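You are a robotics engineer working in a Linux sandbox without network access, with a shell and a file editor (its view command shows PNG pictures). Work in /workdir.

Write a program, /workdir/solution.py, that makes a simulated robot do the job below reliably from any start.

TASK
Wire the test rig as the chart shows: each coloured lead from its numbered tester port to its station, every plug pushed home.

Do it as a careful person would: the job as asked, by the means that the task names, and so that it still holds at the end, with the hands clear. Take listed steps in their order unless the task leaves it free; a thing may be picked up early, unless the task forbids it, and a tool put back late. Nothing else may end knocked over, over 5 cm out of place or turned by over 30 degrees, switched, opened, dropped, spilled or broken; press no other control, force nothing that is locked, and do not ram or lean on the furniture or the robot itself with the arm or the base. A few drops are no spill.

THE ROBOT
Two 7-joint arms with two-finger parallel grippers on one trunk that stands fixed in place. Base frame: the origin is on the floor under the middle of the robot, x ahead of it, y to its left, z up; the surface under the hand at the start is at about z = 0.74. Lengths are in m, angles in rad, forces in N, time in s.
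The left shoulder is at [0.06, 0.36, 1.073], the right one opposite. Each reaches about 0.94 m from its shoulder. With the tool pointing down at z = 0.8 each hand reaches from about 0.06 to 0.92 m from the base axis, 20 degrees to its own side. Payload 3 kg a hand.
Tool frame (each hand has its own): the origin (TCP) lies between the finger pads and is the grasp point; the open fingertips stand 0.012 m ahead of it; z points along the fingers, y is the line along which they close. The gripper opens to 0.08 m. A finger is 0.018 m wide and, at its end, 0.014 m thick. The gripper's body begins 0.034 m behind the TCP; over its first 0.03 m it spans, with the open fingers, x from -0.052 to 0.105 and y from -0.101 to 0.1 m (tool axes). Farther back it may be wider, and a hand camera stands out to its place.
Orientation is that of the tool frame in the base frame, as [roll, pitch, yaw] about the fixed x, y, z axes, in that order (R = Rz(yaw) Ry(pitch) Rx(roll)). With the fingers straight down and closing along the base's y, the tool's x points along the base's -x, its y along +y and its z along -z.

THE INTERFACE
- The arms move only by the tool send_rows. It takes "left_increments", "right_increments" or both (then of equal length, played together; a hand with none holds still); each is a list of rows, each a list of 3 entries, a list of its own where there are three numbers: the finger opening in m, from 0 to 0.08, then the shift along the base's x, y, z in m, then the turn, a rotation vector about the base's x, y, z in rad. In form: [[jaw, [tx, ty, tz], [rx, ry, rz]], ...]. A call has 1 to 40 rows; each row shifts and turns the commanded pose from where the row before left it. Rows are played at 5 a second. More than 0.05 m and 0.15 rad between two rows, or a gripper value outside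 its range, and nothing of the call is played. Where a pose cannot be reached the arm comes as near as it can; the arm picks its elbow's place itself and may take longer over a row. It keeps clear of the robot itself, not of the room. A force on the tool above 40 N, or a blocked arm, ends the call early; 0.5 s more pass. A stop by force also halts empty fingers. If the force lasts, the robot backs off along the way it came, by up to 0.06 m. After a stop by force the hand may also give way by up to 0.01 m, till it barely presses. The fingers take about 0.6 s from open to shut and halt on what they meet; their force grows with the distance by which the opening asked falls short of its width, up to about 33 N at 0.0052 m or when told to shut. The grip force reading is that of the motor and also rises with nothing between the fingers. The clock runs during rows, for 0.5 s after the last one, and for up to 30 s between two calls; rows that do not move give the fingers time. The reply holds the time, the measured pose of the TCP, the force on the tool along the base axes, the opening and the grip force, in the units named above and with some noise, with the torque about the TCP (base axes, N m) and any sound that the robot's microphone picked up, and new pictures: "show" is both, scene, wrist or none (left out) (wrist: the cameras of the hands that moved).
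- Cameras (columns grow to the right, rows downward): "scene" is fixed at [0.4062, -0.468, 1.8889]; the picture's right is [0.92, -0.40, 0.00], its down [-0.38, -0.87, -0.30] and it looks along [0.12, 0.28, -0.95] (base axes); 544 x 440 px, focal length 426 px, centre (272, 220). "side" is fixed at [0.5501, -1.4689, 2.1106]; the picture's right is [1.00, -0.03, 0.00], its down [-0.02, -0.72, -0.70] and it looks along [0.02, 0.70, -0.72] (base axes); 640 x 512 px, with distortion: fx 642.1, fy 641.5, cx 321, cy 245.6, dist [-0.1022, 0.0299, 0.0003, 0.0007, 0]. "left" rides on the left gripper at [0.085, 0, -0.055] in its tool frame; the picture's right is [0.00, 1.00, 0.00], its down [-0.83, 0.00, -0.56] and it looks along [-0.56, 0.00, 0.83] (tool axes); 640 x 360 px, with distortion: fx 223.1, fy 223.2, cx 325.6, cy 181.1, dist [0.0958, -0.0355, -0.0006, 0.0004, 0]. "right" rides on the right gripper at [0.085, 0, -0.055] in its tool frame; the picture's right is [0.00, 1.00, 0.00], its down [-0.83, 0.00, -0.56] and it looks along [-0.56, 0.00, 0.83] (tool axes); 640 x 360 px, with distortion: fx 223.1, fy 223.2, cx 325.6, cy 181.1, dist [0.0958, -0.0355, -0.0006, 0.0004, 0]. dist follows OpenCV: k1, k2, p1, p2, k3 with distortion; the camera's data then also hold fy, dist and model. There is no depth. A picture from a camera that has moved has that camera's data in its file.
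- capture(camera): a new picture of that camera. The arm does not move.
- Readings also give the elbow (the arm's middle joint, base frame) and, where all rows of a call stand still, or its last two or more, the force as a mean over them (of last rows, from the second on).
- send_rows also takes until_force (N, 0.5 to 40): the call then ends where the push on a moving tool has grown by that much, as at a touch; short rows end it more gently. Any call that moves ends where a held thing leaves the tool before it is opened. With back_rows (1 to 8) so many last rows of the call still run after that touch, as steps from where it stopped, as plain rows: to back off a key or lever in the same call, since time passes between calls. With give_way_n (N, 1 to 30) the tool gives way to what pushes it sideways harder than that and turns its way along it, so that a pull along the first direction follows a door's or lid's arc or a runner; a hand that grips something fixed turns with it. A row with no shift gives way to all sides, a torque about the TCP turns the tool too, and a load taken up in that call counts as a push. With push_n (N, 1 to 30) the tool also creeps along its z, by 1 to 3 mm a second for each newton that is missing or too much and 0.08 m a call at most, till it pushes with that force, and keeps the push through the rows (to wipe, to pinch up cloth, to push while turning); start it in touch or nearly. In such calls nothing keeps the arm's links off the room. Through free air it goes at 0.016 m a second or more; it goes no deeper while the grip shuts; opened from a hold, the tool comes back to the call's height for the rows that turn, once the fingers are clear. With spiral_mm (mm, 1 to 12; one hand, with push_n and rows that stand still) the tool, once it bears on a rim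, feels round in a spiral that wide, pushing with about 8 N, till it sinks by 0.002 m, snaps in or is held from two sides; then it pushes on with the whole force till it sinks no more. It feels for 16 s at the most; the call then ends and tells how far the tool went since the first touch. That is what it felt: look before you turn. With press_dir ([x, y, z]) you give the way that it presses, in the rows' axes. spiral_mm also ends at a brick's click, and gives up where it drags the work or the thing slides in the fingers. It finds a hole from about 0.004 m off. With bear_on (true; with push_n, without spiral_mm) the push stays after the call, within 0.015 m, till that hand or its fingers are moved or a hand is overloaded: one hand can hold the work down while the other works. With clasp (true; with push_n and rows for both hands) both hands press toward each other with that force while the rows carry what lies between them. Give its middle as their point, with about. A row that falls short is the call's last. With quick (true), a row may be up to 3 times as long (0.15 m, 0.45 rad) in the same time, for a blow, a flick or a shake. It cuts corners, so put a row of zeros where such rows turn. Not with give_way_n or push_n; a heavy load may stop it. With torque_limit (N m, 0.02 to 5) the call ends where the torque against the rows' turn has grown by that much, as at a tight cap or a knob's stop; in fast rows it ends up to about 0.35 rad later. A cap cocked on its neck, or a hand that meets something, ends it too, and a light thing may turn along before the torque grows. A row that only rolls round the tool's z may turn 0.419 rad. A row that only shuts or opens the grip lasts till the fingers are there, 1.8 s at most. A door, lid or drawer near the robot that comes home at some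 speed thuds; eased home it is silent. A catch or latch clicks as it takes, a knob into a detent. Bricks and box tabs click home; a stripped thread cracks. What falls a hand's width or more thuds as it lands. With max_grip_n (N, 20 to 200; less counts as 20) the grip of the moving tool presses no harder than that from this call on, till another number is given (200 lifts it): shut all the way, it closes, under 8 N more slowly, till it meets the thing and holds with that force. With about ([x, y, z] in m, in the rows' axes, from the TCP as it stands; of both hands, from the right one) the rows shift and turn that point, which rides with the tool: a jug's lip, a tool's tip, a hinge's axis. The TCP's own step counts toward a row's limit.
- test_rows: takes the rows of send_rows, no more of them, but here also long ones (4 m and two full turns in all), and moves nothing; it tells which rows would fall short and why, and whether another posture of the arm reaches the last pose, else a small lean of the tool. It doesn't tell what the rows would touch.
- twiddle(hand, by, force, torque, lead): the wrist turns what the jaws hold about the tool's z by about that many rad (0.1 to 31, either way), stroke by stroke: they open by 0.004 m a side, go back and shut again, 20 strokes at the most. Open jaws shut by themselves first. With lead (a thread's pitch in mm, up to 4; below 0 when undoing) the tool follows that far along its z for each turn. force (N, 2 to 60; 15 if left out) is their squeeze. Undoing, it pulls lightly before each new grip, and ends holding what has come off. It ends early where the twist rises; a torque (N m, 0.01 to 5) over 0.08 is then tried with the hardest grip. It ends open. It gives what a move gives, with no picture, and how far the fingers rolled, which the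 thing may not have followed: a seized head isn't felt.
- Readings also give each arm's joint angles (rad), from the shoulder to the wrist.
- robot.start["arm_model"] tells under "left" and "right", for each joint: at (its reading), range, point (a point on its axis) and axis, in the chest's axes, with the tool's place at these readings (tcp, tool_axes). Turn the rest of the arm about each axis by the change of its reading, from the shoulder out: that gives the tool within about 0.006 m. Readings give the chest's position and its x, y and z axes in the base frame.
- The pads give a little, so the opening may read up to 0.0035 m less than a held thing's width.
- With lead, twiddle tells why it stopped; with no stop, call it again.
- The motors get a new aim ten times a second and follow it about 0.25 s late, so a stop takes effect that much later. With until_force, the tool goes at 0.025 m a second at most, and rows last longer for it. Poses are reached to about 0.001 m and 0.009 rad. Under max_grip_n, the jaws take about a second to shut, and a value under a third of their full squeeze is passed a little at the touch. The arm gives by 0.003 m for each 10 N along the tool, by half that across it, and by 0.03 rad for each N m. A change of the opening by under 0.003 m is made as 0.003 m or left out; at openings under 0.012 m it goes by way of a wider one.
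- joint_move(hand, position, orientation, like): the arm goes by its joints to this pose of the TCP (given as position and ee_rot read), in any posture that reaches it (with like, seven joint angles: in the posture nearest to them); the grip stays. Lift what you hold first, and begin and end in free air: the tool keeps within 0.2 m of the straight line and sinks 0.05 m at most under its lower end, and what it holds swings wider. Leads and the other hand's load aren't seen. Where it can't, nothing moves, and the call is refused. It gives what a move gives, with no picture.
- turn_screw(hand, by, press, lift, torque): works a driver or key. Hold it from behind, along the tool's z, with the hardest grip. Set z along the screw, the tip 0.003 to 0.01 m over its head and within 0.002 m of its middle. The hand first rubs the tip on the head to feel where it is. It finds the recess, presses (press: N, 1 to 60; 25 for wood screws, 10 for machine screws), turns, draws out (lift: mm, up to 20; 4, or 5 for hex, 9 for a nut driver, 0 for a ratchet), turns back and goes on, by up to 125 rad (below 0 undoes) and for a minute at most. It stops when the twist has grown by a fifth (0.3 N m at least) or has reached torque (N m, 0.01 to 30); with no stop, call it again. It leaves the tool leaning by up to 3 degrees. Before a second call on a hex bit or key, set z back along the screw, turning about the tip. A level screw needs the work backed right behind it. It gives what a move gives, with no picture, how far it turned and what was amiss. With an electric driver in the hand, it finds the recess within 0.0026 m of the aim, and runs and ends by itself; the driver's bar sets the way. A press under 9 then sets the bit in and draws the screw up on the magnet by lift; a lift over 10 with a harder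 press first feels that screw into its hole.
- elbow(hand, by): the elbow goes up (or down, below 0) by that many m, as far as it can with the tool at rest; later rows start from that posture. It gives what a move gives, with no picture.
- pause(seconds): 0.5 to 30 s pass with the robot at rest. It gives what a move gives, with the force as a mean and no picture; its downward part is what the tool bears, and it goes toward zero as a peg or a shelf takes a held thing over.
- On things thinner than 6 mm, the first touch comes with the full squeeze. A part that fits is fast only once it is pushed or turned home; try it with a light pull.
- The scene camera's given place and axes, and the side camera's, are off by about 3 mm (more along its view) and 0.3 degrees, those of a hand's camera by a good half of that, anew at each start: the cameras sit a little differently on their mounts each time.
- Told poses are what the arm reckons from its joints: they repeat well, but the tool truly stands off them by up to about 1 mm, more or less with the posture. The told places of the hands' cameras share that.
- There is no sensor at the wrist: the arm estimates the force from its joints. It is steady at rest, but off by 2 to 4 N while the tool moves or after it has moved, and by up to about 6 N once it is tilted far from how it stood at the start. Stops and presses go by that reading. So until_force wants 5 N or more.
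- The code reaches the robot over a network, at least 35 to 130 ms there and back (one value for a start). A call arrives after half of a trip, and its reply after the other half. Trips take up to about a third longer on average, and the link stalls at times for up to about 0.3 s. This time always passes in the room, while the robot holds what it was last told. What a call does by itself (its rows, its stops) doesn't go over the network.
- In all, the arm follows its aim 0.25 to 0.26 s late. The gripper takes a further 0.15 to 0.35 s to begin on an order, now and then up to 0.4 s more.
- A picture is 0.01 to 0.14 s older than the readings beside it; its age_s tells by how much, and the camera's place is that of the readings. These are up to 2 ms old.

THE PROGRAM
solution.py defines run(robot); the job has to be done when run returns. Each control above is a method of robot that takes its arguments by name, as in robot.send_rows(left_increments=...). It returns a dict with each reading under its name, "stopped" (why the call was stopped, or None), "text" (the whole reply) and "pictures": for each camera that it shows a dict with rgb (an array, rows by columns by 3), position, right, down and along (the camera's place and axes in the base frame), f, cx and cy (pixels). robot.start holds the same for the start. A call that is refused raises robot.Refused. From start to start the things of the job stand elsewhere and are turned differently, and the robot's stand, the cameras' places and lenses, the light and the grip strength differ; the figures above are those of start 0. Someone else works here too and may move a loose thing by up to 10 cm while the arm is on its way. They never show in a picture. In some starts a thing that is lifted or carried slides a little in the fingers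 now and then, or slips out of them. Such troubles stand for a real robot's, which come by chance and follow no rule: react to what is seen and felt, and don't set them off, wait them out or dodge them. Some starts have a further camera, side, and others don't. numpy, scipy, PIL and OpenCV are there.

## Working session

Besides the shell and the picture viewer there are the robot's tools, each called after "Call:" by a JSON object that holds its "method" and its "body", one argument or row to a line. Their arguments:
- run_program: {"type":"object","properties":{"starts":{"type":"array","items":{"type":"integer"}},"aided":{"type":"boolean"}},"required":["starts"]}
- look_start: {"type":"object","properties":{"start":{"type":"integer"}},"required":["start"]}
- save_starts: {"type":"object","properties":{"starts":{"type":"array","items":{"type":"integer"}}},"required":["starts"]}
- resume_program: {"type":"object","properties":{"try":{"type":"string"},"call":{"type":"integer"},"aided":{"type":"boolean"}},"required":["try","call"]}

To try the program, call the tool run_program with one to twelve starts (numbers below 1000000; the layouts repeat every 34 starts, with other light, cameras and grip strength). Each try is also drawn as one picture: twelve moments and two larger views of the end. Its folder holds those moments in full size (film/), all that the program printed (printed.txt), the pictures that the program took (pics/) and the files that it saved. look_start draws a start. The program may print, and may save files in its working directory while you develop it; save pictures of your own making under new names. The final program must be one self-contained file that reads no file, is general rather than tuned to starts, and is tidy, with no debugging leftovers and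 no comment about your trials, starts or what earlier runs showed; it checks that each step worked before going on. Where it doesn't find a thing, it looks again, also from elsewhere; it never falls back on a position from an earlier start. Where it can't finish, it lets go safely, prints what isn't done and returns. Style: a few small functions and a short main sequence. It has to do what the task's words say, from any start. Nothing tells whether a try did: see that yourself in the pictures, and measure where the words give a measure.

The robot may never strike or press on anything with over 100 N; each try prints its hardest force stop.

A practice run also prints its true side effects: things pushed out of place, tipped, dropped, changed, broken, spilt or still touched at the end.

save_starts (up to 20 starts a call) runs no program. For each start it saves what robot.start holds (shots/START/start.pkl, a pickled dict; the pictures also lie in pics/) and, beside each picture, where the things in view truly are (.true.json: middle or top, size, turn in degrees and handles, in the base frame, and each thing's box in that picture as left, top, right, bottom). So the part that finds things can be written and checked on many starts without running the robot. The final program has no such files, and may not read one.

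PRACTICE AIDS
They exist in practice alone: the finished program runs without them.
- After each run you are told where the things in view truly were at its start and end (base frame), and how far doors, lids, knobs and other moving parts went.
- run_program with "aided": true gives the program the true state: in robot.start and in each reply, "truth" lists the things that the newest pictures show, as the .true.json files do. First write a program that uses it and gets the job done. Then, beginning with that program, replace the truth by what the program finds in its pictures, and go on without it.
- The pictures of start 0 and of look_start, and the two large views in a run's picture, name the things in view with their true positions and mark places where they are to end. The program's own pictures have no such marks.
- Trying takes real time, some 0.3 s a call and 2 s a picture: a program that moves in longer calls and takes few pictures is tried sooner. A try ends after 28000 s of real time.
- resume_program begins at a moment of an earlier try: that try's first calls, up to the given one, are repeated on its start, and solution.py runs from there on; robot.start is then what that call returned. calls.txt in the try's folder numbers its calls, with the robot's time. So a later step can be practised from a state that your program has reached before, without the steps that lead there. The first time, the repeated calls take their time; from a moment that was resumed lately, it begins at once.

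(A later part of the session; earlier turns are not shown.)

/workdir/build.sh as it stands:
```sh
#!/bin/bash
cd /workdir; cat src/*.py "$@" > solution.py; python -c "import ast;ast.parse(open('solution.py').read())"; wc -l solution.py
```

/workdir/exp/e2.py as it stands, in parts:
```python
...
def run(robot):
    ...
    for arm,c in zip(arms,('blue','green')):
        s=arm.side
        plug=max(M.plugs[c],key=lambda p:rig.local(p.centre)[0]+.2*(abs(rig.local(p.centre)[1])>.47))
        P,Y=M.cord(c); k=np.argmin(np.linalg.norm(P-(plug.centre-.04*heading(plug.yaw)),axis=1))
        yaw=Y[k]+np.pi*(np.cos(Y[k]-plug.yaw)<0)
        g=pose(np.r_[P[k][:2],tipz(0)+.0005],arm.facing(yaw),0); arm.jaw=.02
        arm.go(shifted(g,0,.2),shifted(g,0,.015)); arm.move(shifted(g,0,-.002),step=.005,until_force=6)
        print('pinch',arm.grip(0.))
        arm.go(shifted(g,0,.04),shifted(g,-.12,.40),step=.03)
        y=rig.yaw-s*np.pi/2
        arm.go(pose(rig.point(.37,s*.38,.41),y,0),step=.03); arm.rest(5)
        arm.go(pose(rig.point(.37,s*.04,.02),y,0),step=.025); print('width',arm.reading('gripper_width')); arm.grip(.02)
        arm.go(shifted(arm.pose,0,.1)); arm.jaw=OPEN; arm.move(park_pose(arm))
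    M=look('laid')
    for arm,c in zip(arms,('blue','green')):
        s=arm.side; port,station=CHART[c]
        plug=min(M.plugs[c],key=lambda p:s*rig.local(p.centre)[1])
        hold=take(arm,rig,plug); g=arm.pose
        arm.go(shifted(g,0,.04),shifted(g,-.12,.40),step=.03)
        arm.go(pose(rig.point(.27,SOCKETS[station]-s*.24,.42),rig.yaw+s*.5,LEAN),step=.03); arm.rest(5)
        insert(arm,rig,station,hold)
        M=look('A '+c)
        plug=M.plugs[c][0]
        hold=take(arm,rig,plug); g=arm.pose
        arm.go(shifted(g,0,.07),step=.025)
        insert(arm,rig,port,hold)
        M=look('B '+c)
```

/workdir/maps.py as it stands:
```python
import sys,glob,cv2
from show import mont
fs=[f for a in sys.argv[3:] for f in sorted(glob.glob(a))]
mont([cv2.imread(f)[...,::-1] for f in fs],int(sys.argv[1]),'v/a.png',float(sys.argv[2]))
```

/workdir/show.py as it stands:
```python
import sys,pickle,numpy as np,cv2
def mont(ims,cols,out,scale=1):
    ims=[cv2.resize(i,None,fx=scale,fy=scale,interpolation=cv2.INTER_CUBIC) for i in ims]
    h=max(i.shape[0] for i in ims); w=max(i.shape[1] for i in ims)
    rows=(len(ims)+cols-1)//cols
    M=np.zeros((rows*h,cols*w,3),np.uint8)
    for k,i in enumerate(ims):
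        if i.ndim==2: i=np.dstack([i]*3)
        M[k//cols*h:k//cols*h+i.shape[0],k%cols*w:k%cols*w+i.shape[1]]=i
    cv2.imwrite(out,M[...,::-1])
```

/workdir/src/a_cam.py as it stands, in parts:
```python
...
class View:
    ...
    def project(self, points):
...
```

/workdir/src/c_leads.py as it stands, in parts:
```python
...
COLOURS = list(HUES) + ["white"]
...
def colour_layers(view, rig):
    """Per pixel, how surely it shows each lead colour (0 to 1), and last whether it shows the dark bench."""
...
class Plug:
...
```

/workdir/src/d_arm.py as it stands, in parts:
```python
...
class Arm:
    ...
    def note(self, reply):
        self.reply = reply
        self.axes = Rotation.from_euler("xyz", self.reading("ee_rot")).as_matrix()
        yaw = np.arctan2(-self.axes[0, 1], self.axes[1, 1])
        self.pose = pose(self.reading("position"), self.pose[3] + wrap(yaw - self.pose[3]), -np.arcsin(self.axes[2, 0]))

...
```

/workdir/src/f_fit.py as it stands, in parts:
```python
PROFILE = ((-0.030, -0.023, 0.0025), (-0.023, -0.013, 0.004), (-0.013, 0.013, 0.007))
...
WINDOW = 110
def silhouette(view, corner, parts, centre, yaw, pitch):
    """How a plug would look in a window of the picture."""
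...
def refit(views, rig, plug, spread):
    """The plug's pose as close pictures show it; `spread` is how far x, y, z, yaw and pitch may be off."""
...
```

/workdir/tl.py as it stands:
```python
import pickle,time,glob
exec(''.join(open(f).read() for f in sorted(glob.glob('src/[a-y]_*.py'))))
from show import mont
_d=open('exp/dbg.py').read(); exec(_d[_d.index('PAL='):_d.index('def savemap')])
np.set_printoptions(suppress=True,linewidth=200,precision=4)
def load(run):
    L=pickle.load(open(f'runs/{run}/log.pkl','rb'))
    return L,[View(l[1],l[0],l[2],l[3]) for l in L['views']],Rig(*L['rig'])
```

Call:
{"method": "run_program", "body": {
  "starts": [1,9,10,11],
  "aided": true
}}

```text
start 1: the program ran to its end; ended at 72 s after 37 calls; force stops 0; side effects: blue lead is still touched; picture: runs/010_start1/film.png
truly, at the start (base frame, m): red lead middle [0.527, -0.241, 0.743]; red plug middle [0.484, -0.055, 0.747], turned 19.0 degrees; red plug middle [0.57, -0.428, 0.747], turned -173.0 degrees; white lead middle [0.717, -0.203, 0.743]; white plug middle [0.706, -0.012, 0.747], turned 15.0 degrees; white plug middle [0.74, -0.394, 0.747], turned 174.0 degrees; blue lead middle [0.617, 0.15, 0.743]; blue plug middle [0.608, 0.341, 0.747], turned 9.0 degrees; blue plug middle [0.624, -0.042, 0.747], turned 170.0 degrees; green lead middle [0.646, -0.31, 0.743]; green plug middle [0.645, -0.119, 0.747], turned 4.0 degrees; green plug middle [0.646, -0.502, 0.747], turned 172.0 degrees; orange lead middle [0.729, -0.388, 0.744]; orange plug middle [0.724, -0.196, 0.747], turned 3.0 degrees; orange plug middle [0.741, -0.58, 0.747], turned 177.0 degrees; yellow lead middle [0.518, 0.124, 0.743]
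truly, at the end (base frame, m): red lead middle [0.527, -0.241, 0.743]; red plug middle [0.484, -0.055, 0.747], turned 19.0 degrees; red plug middle [0.57, -0.428, 0.747], turned -173.0 degrees; white lead middle [0.717, -0.203, 0.743]; white plug middle [0.706, -0.012, 0.747], turned 15.0 degrees; white plug middle [0.74, -0.394, 0.747], turned 174.0 degrees; blue lead middle [0.415, 0.309, 1.006]; blue plug middle [0.402, 0.248, 1.15], turned 175.0 degrees; blue plug middle [0.433, 0.293, 0.817], turned -9.0 degrees; green lead middle [0.646, -0.31, 0.743]; green plug middle [0.645, -0.119, 0.747], turned 4.0 degrees; green plug middle [0.646, -0.502, 0.747], turned 172.0 degrees; orange lead middle [0.729, -0.388, 0.744]; orange plug middle [0.724, -0.196, 0.747], turned 3.0 degrees; orange plug middle [0.741, -0.58, 0.747], turned 177.0 degrees; yellow lead middle [0.518, 0.124, 0.743]
 "solution.py", line 550, in run
    arm.go(pose(rig.point(.37,s*.38,.41),y,0),step=.03); arm.rest(5)
    ~~~~~~^^^^^^^^^^^^^^^^^^^^^^^^^^^^^^^^^^^^^^^^^^^^^
  File "solution.py", line 395, in go
    raise Trouble(self.reply["stopped"] or "the arm fell short")
<run_path>.Trouble: the arm fell short

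start 9: the program ran to its end; ended at 70 s after 37 calls; force stops 0; side effects: blue lead is still touched; picture: runs/010_start9/film.png
truly, at the start (base frame, m): red lead middle [0.555, -0.288, 0.743]; red plug middle [0.564, -0.097, 0.747], turned 3.0 degrees; red plug middle [0.545, -0.48, 0.747], turned 171.0 degrees; white lead middle [0.531, -0.193, 0.743]; white plug middle [0.529, -0.001, 0.747], turned 4.0 degrees; white plug middle [0.53, -0.384, 0.747], turned 172.0 degrees; blue lead middle [0.56, 0.167, 0.743]; blue plug middle [0.546, 0.359, 0.747], turned 11.0 degrees; blue plug middle [0.573, -0.024, 0.747], turned 172.0 degrees; green lead middle [0.621, -0.251, 0.743]; green plug middle [0.64, -0.061, 0.747], turned -2.0 degrees; green plug middle [0.599, -0.442, 0.747], turned 165.0 degrees; orange lead middle [0.683, -0.217, 0.743]; orange plug middle [0.676, -0.025, 0.747], turned 5.0 degrees; orange plug middle [0.689, -0.409, 0.747], turned 175.0 degrees; yellow lead middle [0.45, 0.133, 0.743]
truly, at the end (base frame, m): red lead middle [0.555, -0.288, 0.743]; red plug middle [0.564, -0.097, 0.747], turned 3.0 degrees; red plug middle [0.545, -0.48, 0.747], turned 171.0 degrees; white lead middle [0.531, -0.193, 0.743]; white plug middle [0.529, -0.001, 0.747], turned 4.0 degrees; white plug middle [0.53, -0.384, 0.747], turned 172.0 degrees; blue lead middle [0.411, 0.4, 1.003]; blue plug middle [0.403, 0.347, 1.148], turned 175.0 degrees; blue plug middle [0.423, 0.371, 0.816], turned -11.0 degrees; green lead middle [0.621, -0.251, 0.743]; green plug middle [0.64, -0.061, 0.747], turned -2.0 degrees; green plug middle [0.599, -0.442, 0.747], turned 165.0 degrees; orange lead middle [0.683, -0.217, 0.743];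 orange plug middle [0.676, -0.025, 0.747], turned 5.0 degrees; orange plug middle [0.689, -0.409, 0.747], turned 175.0 degrees; yellow lead middle [0.45, 0.133, 0.743]
 "solution.py", line 550, in run
    arm.go(pose(rig.point(.37,s*.38,.41),y,0),step=.03); arm.rest(5)
    ~~~~~~^^^^^^^^^^^^^^^^^^^^^^^^^^^^^^^^^^^^^^^^^^^^^
  File "solution.py", line 395, in go
    raise Trouble(self.reply["stopped"] or "the arm fell short")
<run_path>.Trouble: the arm fell short

start 10: the program ran to its end; ended at 73 s after 37 calls; force stops 0; side effects: blue lead is still touched; picture: runs/010_start10/film.png
truly, at the start (base frame, m): red lead middle [0.468, -0.161, 0.743]; red plug middle [0.44, 0.029, 0.747], turned 14.0 degrees; red plug middle [0.526, -0.345, 0.747], turned -168.0 degrees; white lead middle [0.513, -0.234, 0.743]; white plug middle [0.468, -0.047, 0.747], turned 17.0 degrees; white plug middle [0.557, -0.42, 0.747], turned -172.0 degrees; blue lead middle [0.508, 0.137, 0.743]; blue plug middle [0.484, 0.328, 0.747], turned 14.0 degrees; blue plug middle [0.53, -0.053, 0.747], turned 175.0 degrees; green lead middle [0.583, -0.312, 0.743]; green plug middle [0.587, -0.121, 0.747], turned 2.0 degrees; green plug middle [0.578, -0.504, 0.747], turned 173.0 degrees; orange lead middle [0.633, -0.231, 0.743]; orange plug middle [0.58, -0.046, 0.747], turned 19.0 degrees; orange plug middle [0.684, -0.416, 0.747], turned -170.0 degrees; yellow lead middle [0.406, 0.088, 0.743]
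truly, at the end (base frame, m): red lead middle [0.468, -0.161, 0.743]; red plug middle [0.44, 0.029, 0.747], turned 14.0 degrees; red plug middle [0.526, -0.345, 0.747], turned -168.0 degrees; white lead middle [0.513, -0.234, 0.743]; white plug middle [0.468, -0.047, 0.747], turned 17.0 degrees; white plug middle [0.557, -0.42, 0.747], turned -172.0 degrees; blue lead middle [0.358, 0.355, 0.999]; blue plug middle [0.354, 0.299, 1.144], turned 179.0 degrees; blue plug middle [0.367, 0.334, 0.81], turned -16.0 degrees; green lead middle [0.583, -0.312, 0.743]; green plug middle [0.587, -0.121, 0.747], turned 2.0 degrees; green plug middle [0.578, -0.504, 0.747], turned 173.0 degrees; orange lead middle [0.633, -0.231, 0.743]; orange plug middle [0.58, -0.046, 0.747], turned 19.0 degrees; orange plug middle [0.684, -0.416, 0.747], turned -170.0 degrees; yellow lead middle [0.406, 0.088, 0.743]
 "solution.py", line 550, in run
    arm.go(pose(rig.point(.37,s*.38,.41),y,0),step=.03); arm.rest(5)
    ~~~~~~^^^^^^^^^^^^^^^^^^^^^^^^^^^^^^^^^^^^^^^^^^^^^
  File "solution.py", line 395, in go
    raise Trouble(self.reply["stopped"] or "the arm fell short")
<run_path>.Trouble: the arm fell short

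start 11: the program ran to its end; ended at 99 s after 47 calls; force stops 0; side effects: green lead is still touched; picture: runs/010_start11/film.png
truly, at the start (base frame, m): red lead middle [0.411, -0.268, 0.743]; red plug middle [0.434, -0.078, 0.747], turned -4.0 degrees; red plug middle [0.386, -0.458, 0.747], turned 168.0 degrees; white lead middle [0.619, -0.471, 0.743]; white plug middle [0.567, -0.288, 0.747], turned -69.0 degrees; white plug middle [0.665, -0.656, 0.747], turned -148.0 degrees; blue lead middle [0.576, 0.108, 0.743]; blue plug middle [0.583, 0.3, 0.747], turned 5.0 degrees; blue plug middle [0.568, -0.084, 0.747], turned 166.0 degrees; green lead middle [0.646, -0.404, 0.744]; green plug middle [0.681, -0.217, 0.747], turned -26.0 degrees; green plug middle [0.598, -0.588, 0.747], turned -116.0 degrees; orange lead middle [0.578, -0.374, 0.743]; orange plug middle [0.623, -0.187, 0.747], turned 156.0 degrees; orange plug middle [0.532, -0.56, 0.747], turned 30.0 degrees; yellow lead middle [0.435, 0.005, 0.743]
truly, at the end (base frame, m): red lead middle [0.411, -0.268, 0.743]; red plug middle [0.434, -0.078, 0.747], turned -4.0 degrees; red plug middle [0.386, -0.458, 0.747], turned 168.0 degrees; white lead middle [0.619, -0.471, 0.743]; white plug middle [0.567, -0.288, 0.747], turned -26.0 degrees; white plug middle [0.665, -0.656, 0.747], turned -157.0 degrees; blue lead middle [0.372, 0.051, 0.746]; blue plug middle [0.387, 0.243, 0.747], turned 180.0 degrees; blue plug middle [0.348, -0.139, 0.748], turned -10.0 degrees; green lead middle [0.37, -0.546, 1.002]; green plug middle [0.396, -0.544, 0.813], turned -175.0 degrees; green plug middle [0.35, -0.481, 1.146], turned 6.0 degrees; orange lead middle [0.578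, -0.374, 0.743]; orange plug middle [0.623, -0.187, 0.747], turned 155.0 degrees; orange plug middle [0.532, -0.56, 0.747], turned 57.0 degrees; yellow lead middle [0.435, 0.005, 0.743]
 "solution.py", line 550, in run
    arm.go(pose(rig.point(.37,s*.38,.41),y,0),step=.03); arm.rest(5)
    ~~~~~~^^^^^^^^^^^^^^^^^^^^^^^^^^^^^^^^^^^^^^^^^^^^^
  File "solution.py", line 395, in go
    raise Trouble(self.reply["stopped"] or "the arm fell short")
<run_path>.Trouble: the arm fell short
```

```bash
cd /workdir; for s in 1 11; do grep -A14 pinch runs/010_start$s/out.txt | cut -c1-260 | grep -v '^  File\|^    '; grep -B2 pinch runs/010_start$s/out.txt | cut -c1-260; done; ls runs/010_start11/film
```

```text
pinch 0.0025
   move left t 66.0 [0.633 0.182 1.153 1.779 0.   ] err [-0.2  0.7 -0.6  0.3  2. ] F [ 1.   1.5 -0.1] w 0.0025 q [ 0.4  0.1 -0.1  1.7  0.   1.3  2.1]  
   move left t 72.2 [ 0.403  0.29   1.149 -1.57   0.   ] err [   0.6   -0.1    0.9 6289.1   -2. ] F [1.  0.4 1.3] w 0.0025 q [ 0.6 -0.7 -0.3  2.5 -0.2  1.4 -1.1]  
Traceback (most recent call last):
<run_path>.Trouble: the arm fell short
real 31.293779850006104
   move left t 59.0 [0.608 0.3   0.768 1.779 0.   ] err [ 0.7 -0.2  0.8  0.3  0. ] F [-0.5  0.7  2. ] w 0.0202 q [ 0.1  0.6  0.   2.2 -0.   0.4  1.9]  
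   move left t 60.8 [0.608 0.3   0.751 1.779 0.   ] err [0.1 0.1 1.6 0.3 2. ] F [-0.5 -0.1  1. ] w 0.0202 q [ 0.2  0.6 -0.1  2.2  0.1  0.4  1.8] stopped in row 4 (left hand): the force on the tool changed by as much as was asked; the commanded pose now lies on
pinch 0.0025
pinch 0.0028
   move left t 64.1 [ 0.592  0.073  1.153 -1.783  0.   ] err [-0.4 -0.1 -0.5 -2.4 -2. ] F [-1.6  0.4 -0.8] w 0.0028 q [ 0.6  0.1 -0.1  1.7  0.   1.3 -1.3]  
   move left t 66.7 [ 0.352  0.239  1.149 -1.569  0.   ] err [-0.7 -1.  -0.2  5.7 -0. ] F [-0.3  0.6  1.2] w 0.0028 q [ 0.6 -0.8 -0.2  2.6 -0.1  1.4 -1.1]  
   move left t 73.2 [ 0.352 -0.101  0.759 -1.569  0.   ] err [-1.   0.6 -0.4  5.7 -4. ] F [-0.3 -0.3  0.6] w 0.0028 q [ 0.9  0.6  0.1  2.2 -0.1  0.4 -0.5]  
width 0.0028
   move left t 76.4 [ 0.351 -0.1    0.858 -1.573 -0.004] err [ 0.  -0.1 -0.2  0.   3. ] F [-1.2 -0.3  0.1] w 0.02 q [ 0.9  0.3  0.1  2.2 -0.1  0.6 -0.5]  
   move left t 79.9 [0.36 0.42 1.06 0.   0.  ] err [-0.4  1.  -0.3  5.6  2. ] F [0.8 0.4 0.2] w 0.0796 q [ 0.1 -0.8 -0.3  2.8 -0.2  1.2  0. ]  
   move right t 85.1 [ 0.612 -0.552  0.768 -2.097  0.   ] err [ 0.3 -0.3 -0.3 -1.1 -3. ] F [-0.6 -0.1  0.9] w 0.0204 q [ 0.3  0.8 -0.6  2.   0.8  0.6  1.2]  
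   move right t 86.8 [ 0.612 -0.552  0.751 -2.097  0.   ] err [ 0.1 -0.7  4.6 -0.1 -4. ] F [-0.4  0.4  2.8] w 0.0204 q [ 0.3  0.8 -0.6  2.   0.8  0.6  1.2] stopped in row 4 (right hand): the force on the tool changed by as much as was asked; the commanded pose
pinch 0.0028
   move right t 92.1 [ 0.673 -0.448  1.153 -2.097  0.   ] err [-0.8  1.  -0.4  0.9  7. ] F [-1.   0.  -0.9] w 0.0028 q [ 0.7  0.3 -1.   1.6  0.3  1.4  1.8]  
   move right t 99.0 [ 0.353 -0.521  1.149  1.572  0.   ] err [   -0.      0.1     0.7 -6284.8    -2. ] F [ 0.  -0.7  0.3] w 0.0028 q [ 0.8 -1.3 -0.8  2.4 -0.8  1.8 -1.2]  
Traceback (most recent call last):
<run_path>.Trouble: the arm fell short
real 44.46668076515198
   move left t 57.0 [ 0.567 -0.045  0.768 -1.783  0.   ] err [ 0.3  0.1  1.2  6.6 -2. ] F [ 0.  -0.2 -0.8] w 0.02 q [ 0.8  0.8 -0.1  1.8  0.1  0.6 -1.2]  
   move left t 58.8 [ 0.567 -0.045  0.751 -1.783  0.   ] err [ 1.1  0.8  1.5 -2.4  5. ] F [ 0.1 -0.2  1.1] w 0.02 q [ 0.8  0.8 -0.1  1.8  0.1  0.6 -1.2] stopped in row 4 (left hand): the force on the tool changed by as much as was asked; the commanded pose now
pinch 0.0028
--
   move right t 85.1 [ 0.612 -0.552  0.768 -2.097  0.   ] err [ 0.3 -0.3 -0.3 -1.1 -3. ] F [-0.6 -0.1  0.9] w 0.0204 q [ 0.3  0.8 -0.6  2.   0.8  0.6  1.2]  
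   move right t 86.8 [ 0.612 -0.552  0.751 -2.097  0.   ] err [ 0.1 -0.7  4.6 -0.1 -4. ] F [-0.4  0.4  2.8] w 0.0204 q [ 0.3  0.8 -0.6  2.   0.8  0.6  1.2] stopped in row 4 (right hand): the force on the tool changed by as much as was asked; the commanded pose
pinch 0.0028
00_0s.png
01_11s.png
02_17s.png
03_28s.png
04_33s.png
05_44s.png
06_49s.png
07_64s.png
08_73s.png
09_85s.png
10_92s.png
11_99s.png
```

View /workdir/runs/010_start11/film.png

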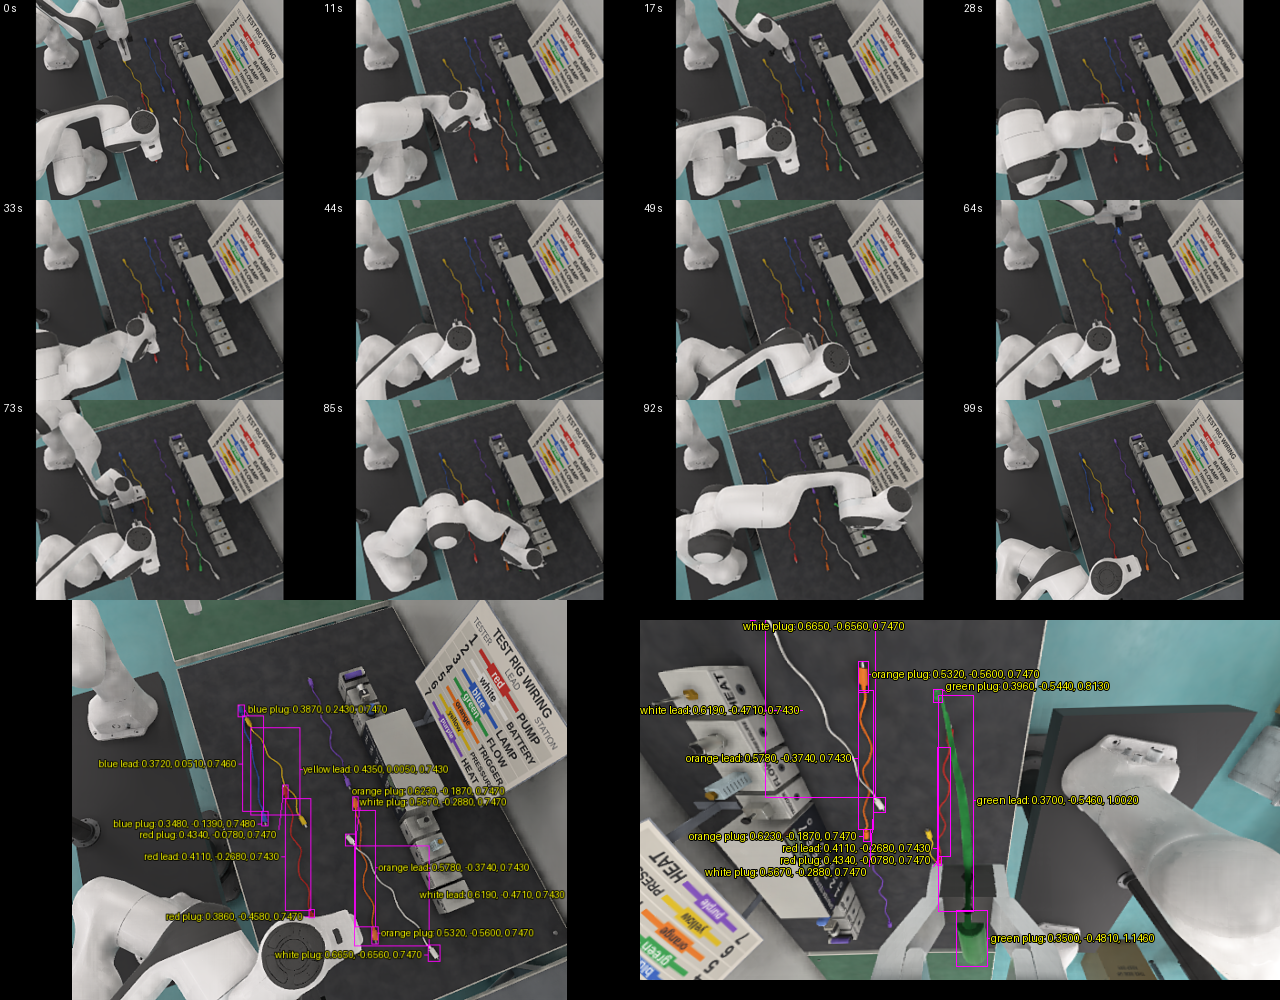

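```bash
cd /workdir; sed -i 's/self.pose\[3\] + wrap(yaw - self.pose\[3\])/self.facing(yaw)/; /self.pose = np.zeros(5)/d' src/d_arm.py; sed -i 's/shifted(g,-.12,.40)/shifted(g,-.12,.37)/g; s/rig.point(.37,s\*.38,.41)/rig.point(.37,s*.38,.38)/; s/s\*.24,.42)/s*.24,.40)/' exp/e2.py; ./build.sh exp/e2.py exp/dbg.py
```

```text
603 solution.py
```

Call:
{"method": "run_program", "body": {
  "starts": [1,9,11],
  "aided": true
}}

```text
start 1: the program ran to its end; ended at 136 s after 68 calls; force stops 1, the hardest at 40 N; side effects: green lead a is still touched; picture: runs/011_start1/film.png
truly, at the start (base frame, m): red lead middle [0.527, -0.241, 0.743]; red plug middle [0.484, -0.055, 0.747], turned 19.0 degrees; red plug middle [0.57, -0.428, 0.747], turned -173.0 degrees; white lead middle [0.717, -0.203, 0.743]; white plug middle [0.706, -0.012, 0.747], turned 15.0 degrees; white plug middle [0.74, -0.394, 0.747], turned 174.0 degrees; blue lead middle [0.617, 0.15, 0.743]; blue plug middle [0.608, 0.341, 0.747], turned 9.0 degrees; blue plug middle [0.624, -0.042, 0.747], turned 170.0 degrees; green lead middle [0.646, -0.31, 0.743]; green plug middle [0.645, -0.119, 0.747], turned 4.0 degrees; green plug middle [0.646, -0.502, 0.747], turned 172.0 degrees; orange lead middle [0.729, -0.388, 0.744]; orange plug middle [0.724, -0.196, 0.747], turned 3.0 degrees; orange plug middle [0.741, -0.58, 0.747], turned 177.0 degrees; yellow lead middle [0.518, 0.124, 0.743]
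truly, at the end (base frame, m): red lead middle [0.527, -0.241, 0.743]; red plug middle [0.484, -0.055, 0.747], turned 19.0 degrees; red plug middle [0.57, -0.428, 0.747], turned -173.0 degrees; white lead middle [0.717, -0.203, 0.743]; white plug middle [0.706, -0.012, 0.747], turned 15.0 degrees; white plug middle [0.74, -0.394, 0.747], turned 174.0 degrees; blue lead middle [0.418, 0.1, 0.743]; blue plug middle [0.398, -0.09, 0.747], turned -176.0 degrees; blue plug middle [0.424, 0.291, 0.747], turned -178.0 degrees; green lead middle [0.396, -0.281, 0.743]; green plug middle [0.414, -0.091, 0.747], turned -179.0 degrees; green plug middle [0.396, -0.472, 0.747], turned 4.0 degrees; orange lead middle [0.729, -0.388, 0.744]; orange plug middle [0.724, -0.196, 0.747], turned 3.0 degrees; orange plug middle [0.741, -0.58, 0.747], turned 177.0 degrees; yellow lead middle [0.518, 0.124, 0.743]
^^^^^^^^^^^^^^^^
  File "solution.py", line 394, in go
    raise Trouble(self.reply["stopped"] or "the arm fell short")
<run_path>.Trouble: stopped in row 1 (left hand): the force on the tool passed its limit at 40 N (the readings are from after the stop); the commanded pose is now the measured one

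start 9: the program ran to its end; ended at 137 s after 68 calls; force stops 0; side effects: green lead b is still touched; picture: runs/011_start9/film.png
truly, at the start (base frame, m): red lead middle [0.555, -0.288, 0.743]; red plug middle [0.564, -0.097, 0.747], turned 3.0 degrees; red plug middle [0.545, -0.48, 0.747], turned 171.0 degrees; white lead middle [0.531, -0.193, 0.743]; white plug middle [0.529, -0.001, 0.747], turned 4.0 degrees; white plug middle [0.53, -0.384, 0.747], turned 172.0 degrees; blue lead middle [0.56, 0.167, 0.743]; blue plug middle [0.546, 0.359, 0.747], turned 11.0 degrees; blue plug middle [0.573, -0.024, 0.747], turned 172.0 degrees; green lead middle [0.621, -0.251, 0.743]; green plug middle [0.64, -0.061, 0.747], turned -2.0 degrees; green plug middle [0.599, -0.442, 0.747], turned 165.0 degrees; orange lead middle [0.683, -0.217, 0.743]; orange plug middle [0.676, -0.025, 0.747], turned 5.0 degrees; orange plug middle [0.689, -0.409, 0.747], turned 175.0 degrees; yellow lead middle [0.45, 0.133, 0.743]
truly, at the end (base frame, m): red lead middle [0.555, -0.288, 0.743]; red plug middle [0.564, -0.097, 0.747], turned 3.0 degrees; red plug middle [0.545, -0.48, 0.747], turned 171.0 degrees; white lead middle [0.531, -0.193, 0.743]; white plug middle [0.529, -0.001, 0.747], turned 4.0 degrees; white plug middle [0.53, -0.384, 0.747], turned 172.0 degrees; blue lead middle [0.407, 0.204, 0.743]; blue plug middle [0.41, 0.013, 0.747], turned -171.0 degrees; blue plug middle [0.395, 0.395, 0.747], turned -172.0 degrees; green lead middle [0.421, -0.184, 0.743]; green plug middle [0.432, -0.375, 0.747], turned -1.0 degrees; green plug middle [0.396, 0.006, 0.747], turned 94.0 degrees; orange lead middle [0.683, -0.217, 0.743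]; orange plug middle [0.676, -0.025, 0.747], turned 5.0 degrees; orange plug middle [0.689, -0.409, 0.747], turned 175.0 degrees; yellow lead middle [0.45, 0.133, 0.743]
le(g)
                                        ~~~~~~~~~~^^^
  File "solution.py", line 398, in settle
    self.go(at, step=0.015)
    ~~~~~~~^^^^^^^^^^^^^^^^
  File "solution.py", line 394, in go
    raise Trouble(self.reply["stopped"] or "the arm fell short")
<run_path>.Trouble: the arm fell short

start 11: the program ran to its end; ended at 144 s after 68 calls; force stops 1, the hardest at 40 N; side effects: green lead b is still touched; picture: runs/011_start11/film.png
truly, at the start (base frame, m): red lead middle [0.411, -0.268, 0.743]; red plug middle [0.434, -0.078, 0.747], turned -4.0 degrees; red plug middle [0.386, -0.458, 0.747], turned 168.0 degrees; white lead middle [0.619, -0.471, 0.743]; white plug middle [0.567, -0.288, 0.747], turned -69.0 degrees; white plug middle [0.665, -0.656, 0.747], turned -148.0 degrees; blue lead middle [0.576, 0.108, 0.743]; blue plug middle [0.583, 0.3, 0.747], turned 5.0 degrees; blue plug middle [0.568, -0.084, 0.747], turned 166.0 degrees; green lead middle [0.646, -0.404, 0.744]; green plug middle [0.681, -0.217, 0.747], turned -26.0 degrees; green plug middle [0.598, -0.588, 0.747], turned -116.0 degrees; orange lead middle [0.578, -0.374, 0.743]; orange plug middle [0.623, -0.187, 0.747], turned 156.0 degrees; orange plug middle [0.532, -0.56, 0.747], turned 30.0 degrees; yellow lead middle [0.435, 0.005, 0.743]
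truly, at the end (base frame, m): red lead middle [0.411, -0.268, 0.743]; red plug middle [0.434, -0.078, 0.747], turned -4.0 degrees; red plug middle [0.386, -0.458, 0.747], turned 168.0 degrees; white lead middle [0.619, -0.471, 0.743]; white plug middle [0.567, -0.288, 0.747], turned -22.0 degrees; white plug middle [0.665, -0.657, 0.747], turned -160.0 degrees; blue lead middle [0.34, 0.049, 0.743]; blue plug middle [0.333, 0.241, 0.747], turned 178.0 degrees; blue plug middle [0.359, -0.141, 0.747], turned 8.0 degrees; green lead middle [0.364, -0.33, 0.743]; green plug middle [0.361, -0.521, 0.747], turned -6.0 degrees; green plug middle [0.345, -0.141, 0.747], turned 35.0 degrees; orange lead middle [0.578, -0.374, 0.743]; orange plug middle [0.623, -0.187, 0.747], turned 153.0 degrees; orange plug middle [0.532, -0.56, 0.747], turned 133.0 degrees; yellow lead middle [0.435, 0.005, 0.743]
le(g)
                                        ~~~~~~~~~~^^^
  File "solution.py", line 398, in settle
    self.go(at, step=0.015)
    ~~~~~~~^^^^^^^^^^^^^^^^
  File "solution.py", line 394, in go
    raise Trouble(self.reply["stopped"] or "the arm fell short")
<run_path>.Trouble: the arm fell short
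```

```bash
cd /workdir; for s in 1 9 11; do grep -A8 coarse runs/011_start$s/out.txt | cut -c1-220 | grep -v '^  File\|^    '; done; python maps.py 2 0.9 'runs/011_start*/map01.png'; python - <<'EOF'
exec(open('tl.py').read())
ims=[]
for s in (1,9,11):
    L,V,rig=load(f'011_start{s}')
    ims+=[v.rgb[::-1,::-1] for v in V[-2:]]
mont(ims,2,'v/b.png',1.2)
EOF
```

```text
coarse [ 0.8  1.  -0.6]
fit1 0.9117678 [-0.5  0.4 -0.6]
   move left t 133.0 [ 0.399 -0.079  0.801 -1.678  0.524] err [0.9 0.2 0.  3.5 0.4] F [ 0.6 -1.6 -0.7] w 0.0263 q [ 0.3  0.6  0.7  2.3  1.   0.1 -1.9]  
fit2 0.8569879 [-0.4  0.1 -1.6] 0.7454274641013782 0.1430332824852311
   move left t 135.1 [ 0.399 -0.079  0.767 -1.687  0.524] err [ 0.3 -0.   1.5 -0.3  1.4] F [ 0.3 -0.4  3.3] w 0.0262 q [ 0.3  0.7  0.7  2.2  1.  -0.  -2. ]  
   move left t 136.2 [ 0.399 -0.079  0.755 -1.687  0.524] err [ 3.9 -0.  13.6  2.   5.4] F [ 2.5 -3.8  0.4] w 0.0263 q [ 0.2  0.7  0.7  2.2  1.  -0.1 -2. ] stopped in row 1 (left hand): the force on the tool passed its l
Traceback (most recent call last):
coarse [-0.9 -0.5 -1.2]
fit1 0.9181132 [-0.9  0.6 -1.2]
   move left t 134.1 [ 0.408  0.025  0.801 -1.495  0.524] err [ 0.7 -0.6  0.4 -1.9 -3.6] F [-0.6  1.5  1. ] w 0.0262 q [-0.2  0.6  0.8  2.6  0.  -0.2 -1.1]  
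fit2 0.8537025 [-0.6 -0.  -2.5] 0.7444784658039976 0.19247623740779776
   move left t 136.1 [ 0.409  0.024  0.766 -1.506  0.524] err [ 0.  -0.1 -0.9 -3.5  5.4] F [-1.1  3.   1.2] w 0.0262 q [-0.2  0.7  0.7  2.6 -0.  -0.2 -1.1]  
   move left t 136.9 [ 0.409  0.024  0.754 -1.506  0.524] err [ 1.   1.5  9.5 -2.4  5.4] F [-3.5  4.5 25.7] w 0.0262 q [-0.2  0.7  0.7  2.6 -0.  -0.3 -1.1]  
Traceback (most recent call last):
coarse [-1.5 -1.2 -1.6]
fit1 0.8918705 [-0.9 -0.1 -1.6]
   move left t 141.1 [ 0.356 -0.13   0.8   -1.405  0.524] err [-0.2 -1.5  0.2  1.3 -3.6] F [-1.5  1.1  0.9] w 0.026 q [ 0.5  0.6  0.5  2.4  0.1 -0.2 -0.7]  
fit2 0.842039 [-0.9 -0.9 -2.4] 0.7446155601113892 0.14161417999085563
   move left t 143.3 [ 0.356 -0.131  0.767 -1.405  0.524] err [-0.1 -0.4  2.  -1.8  0.4] F [-0.2  1.7  4.5] w 0.026 q [ 0.5  0.7  0.5  2.3  0.1 -0.3 -0.7]  
   move left t 144.2 [ 0.356 -0.131  0.755 -1.405  0.524] err [ 1.6 -0.1 13.2 -0.9  8.4] F [-1.   4.7 32.9] w 0.026 q [ 0.5  0.7  0.5  2.3  0.1 -0.3 -0.7]  
Traceback (most recent call last):
```

View /workdir/v/a.png

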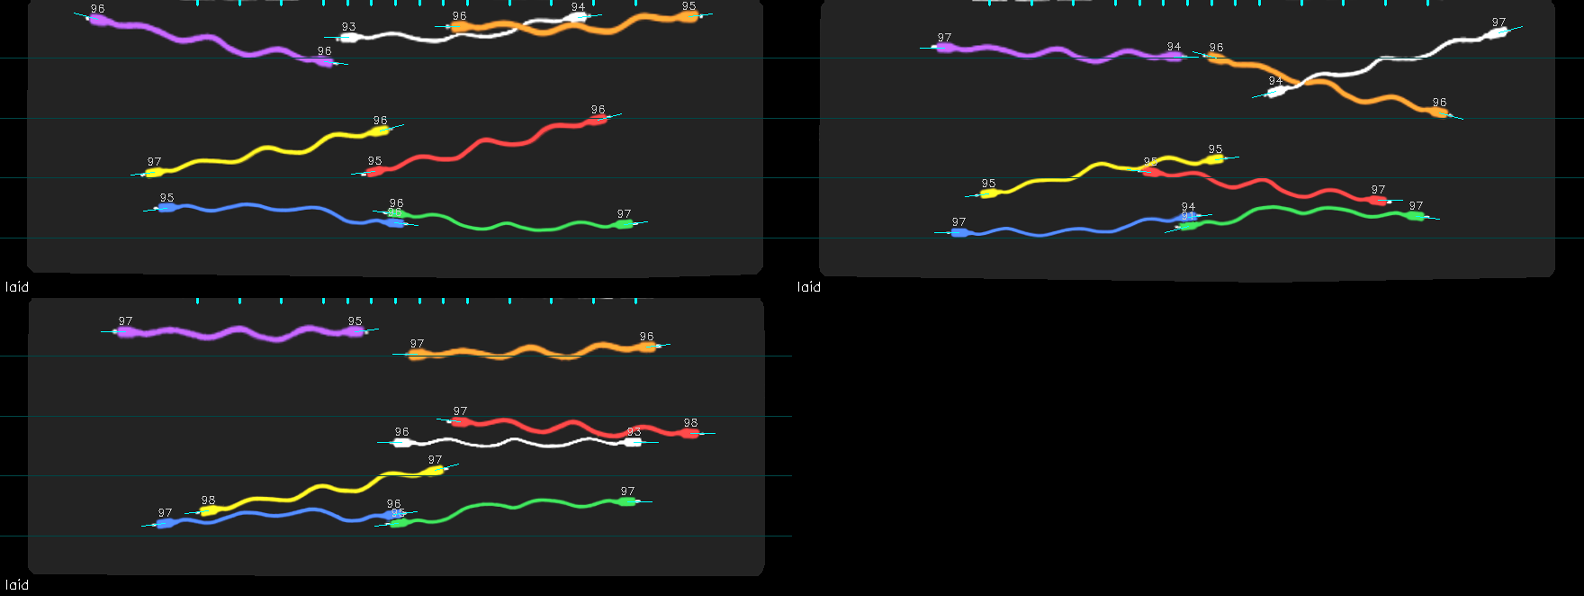

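View /workdir/v/b.png

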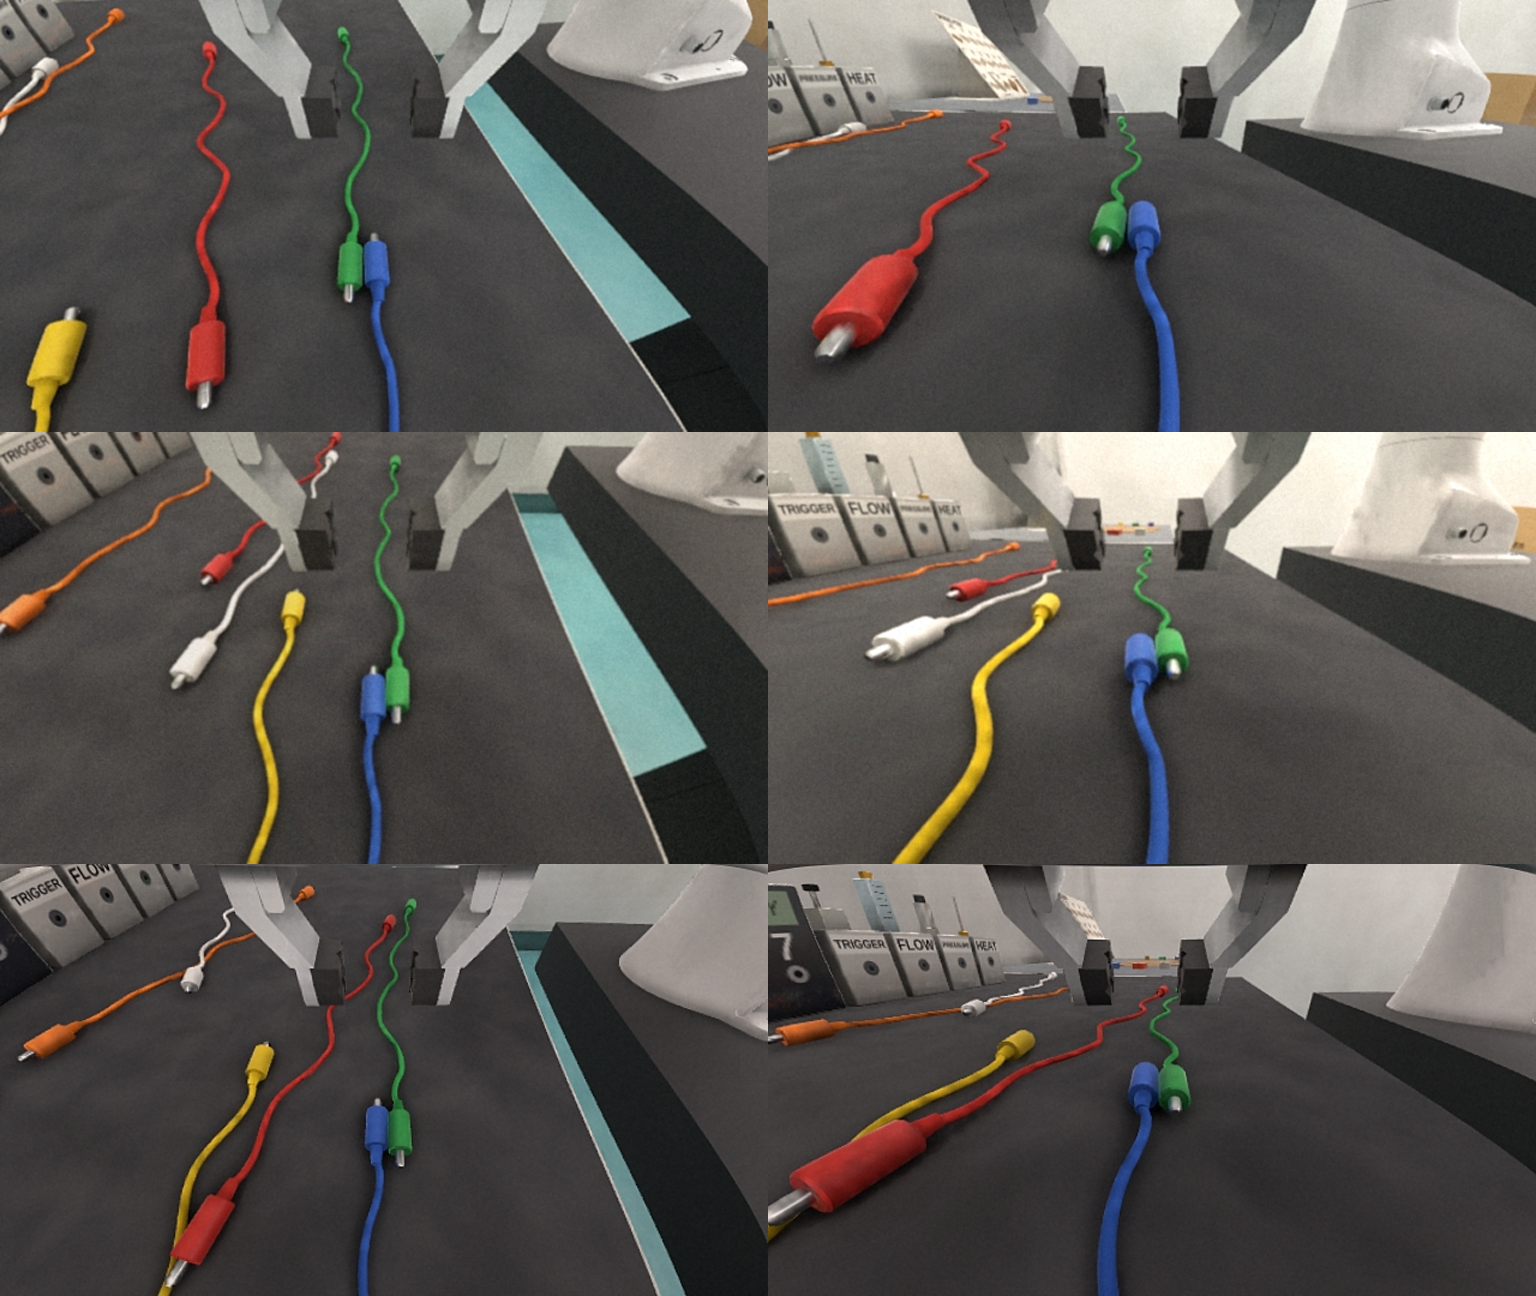

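```bash
cd /workdir; cat > t5.py <<'EOF'
exec(open('tl.py').read())
import sys
ims=[]
for run in sys.argv[1:]:
  L,V,rig=load(run)
  for k,c,centre,yaw in L['fits'][:3]:
    vs=V[k:k+2]; t=time.time(); p=refit(vs,rig,Plug(c,centre,yaw,1),[.02,.02,.002,.5,.05]); print(p.centre,p.yaw,p.pitch,p.score,time.time()-t)
    for v in vs:
        corner=np.round(v.project(p.centre))-WINDOW//2; A=np.c_[np.eye(2),-corner]
        rgb=cv2.warpAffine(v.rgb,A,(WINDOW,WINDOW)); lay=cv2.warpAffine(colour_layers(v,rig)[...,COLOURS.index(c)].copy(),A,(WINDOW,WINDOW))
        s=silhouette(v,corner,PROFILE,p.centre,p.yaw,p.pitch)
        ims+=[rgb[20:90,20:90][::-1,::-1],(np.dstack([s,lay,lay])*255).astype(np.uint8)[20:90,20:90][::-1,::-1]]
mont(ims,4,'v/a.png',5)
EOF
python t5.py 011_start1 011_start9 011_start11
```

```text
[ 0.3976 -0.0898  0.7455] -1.6863904992002157 0.1393916848517622 0.8577614 0.39692091941833496
[0.4094 0.013  0.7447] -1.5071087290538037 0.17385560949087603 0.8571454 0.3478662967681885
[ 0.3581 -0.1418  0.7448] -1.4045201798853881 0.1336665065336797 0.84325826 0.3359799385070801
```

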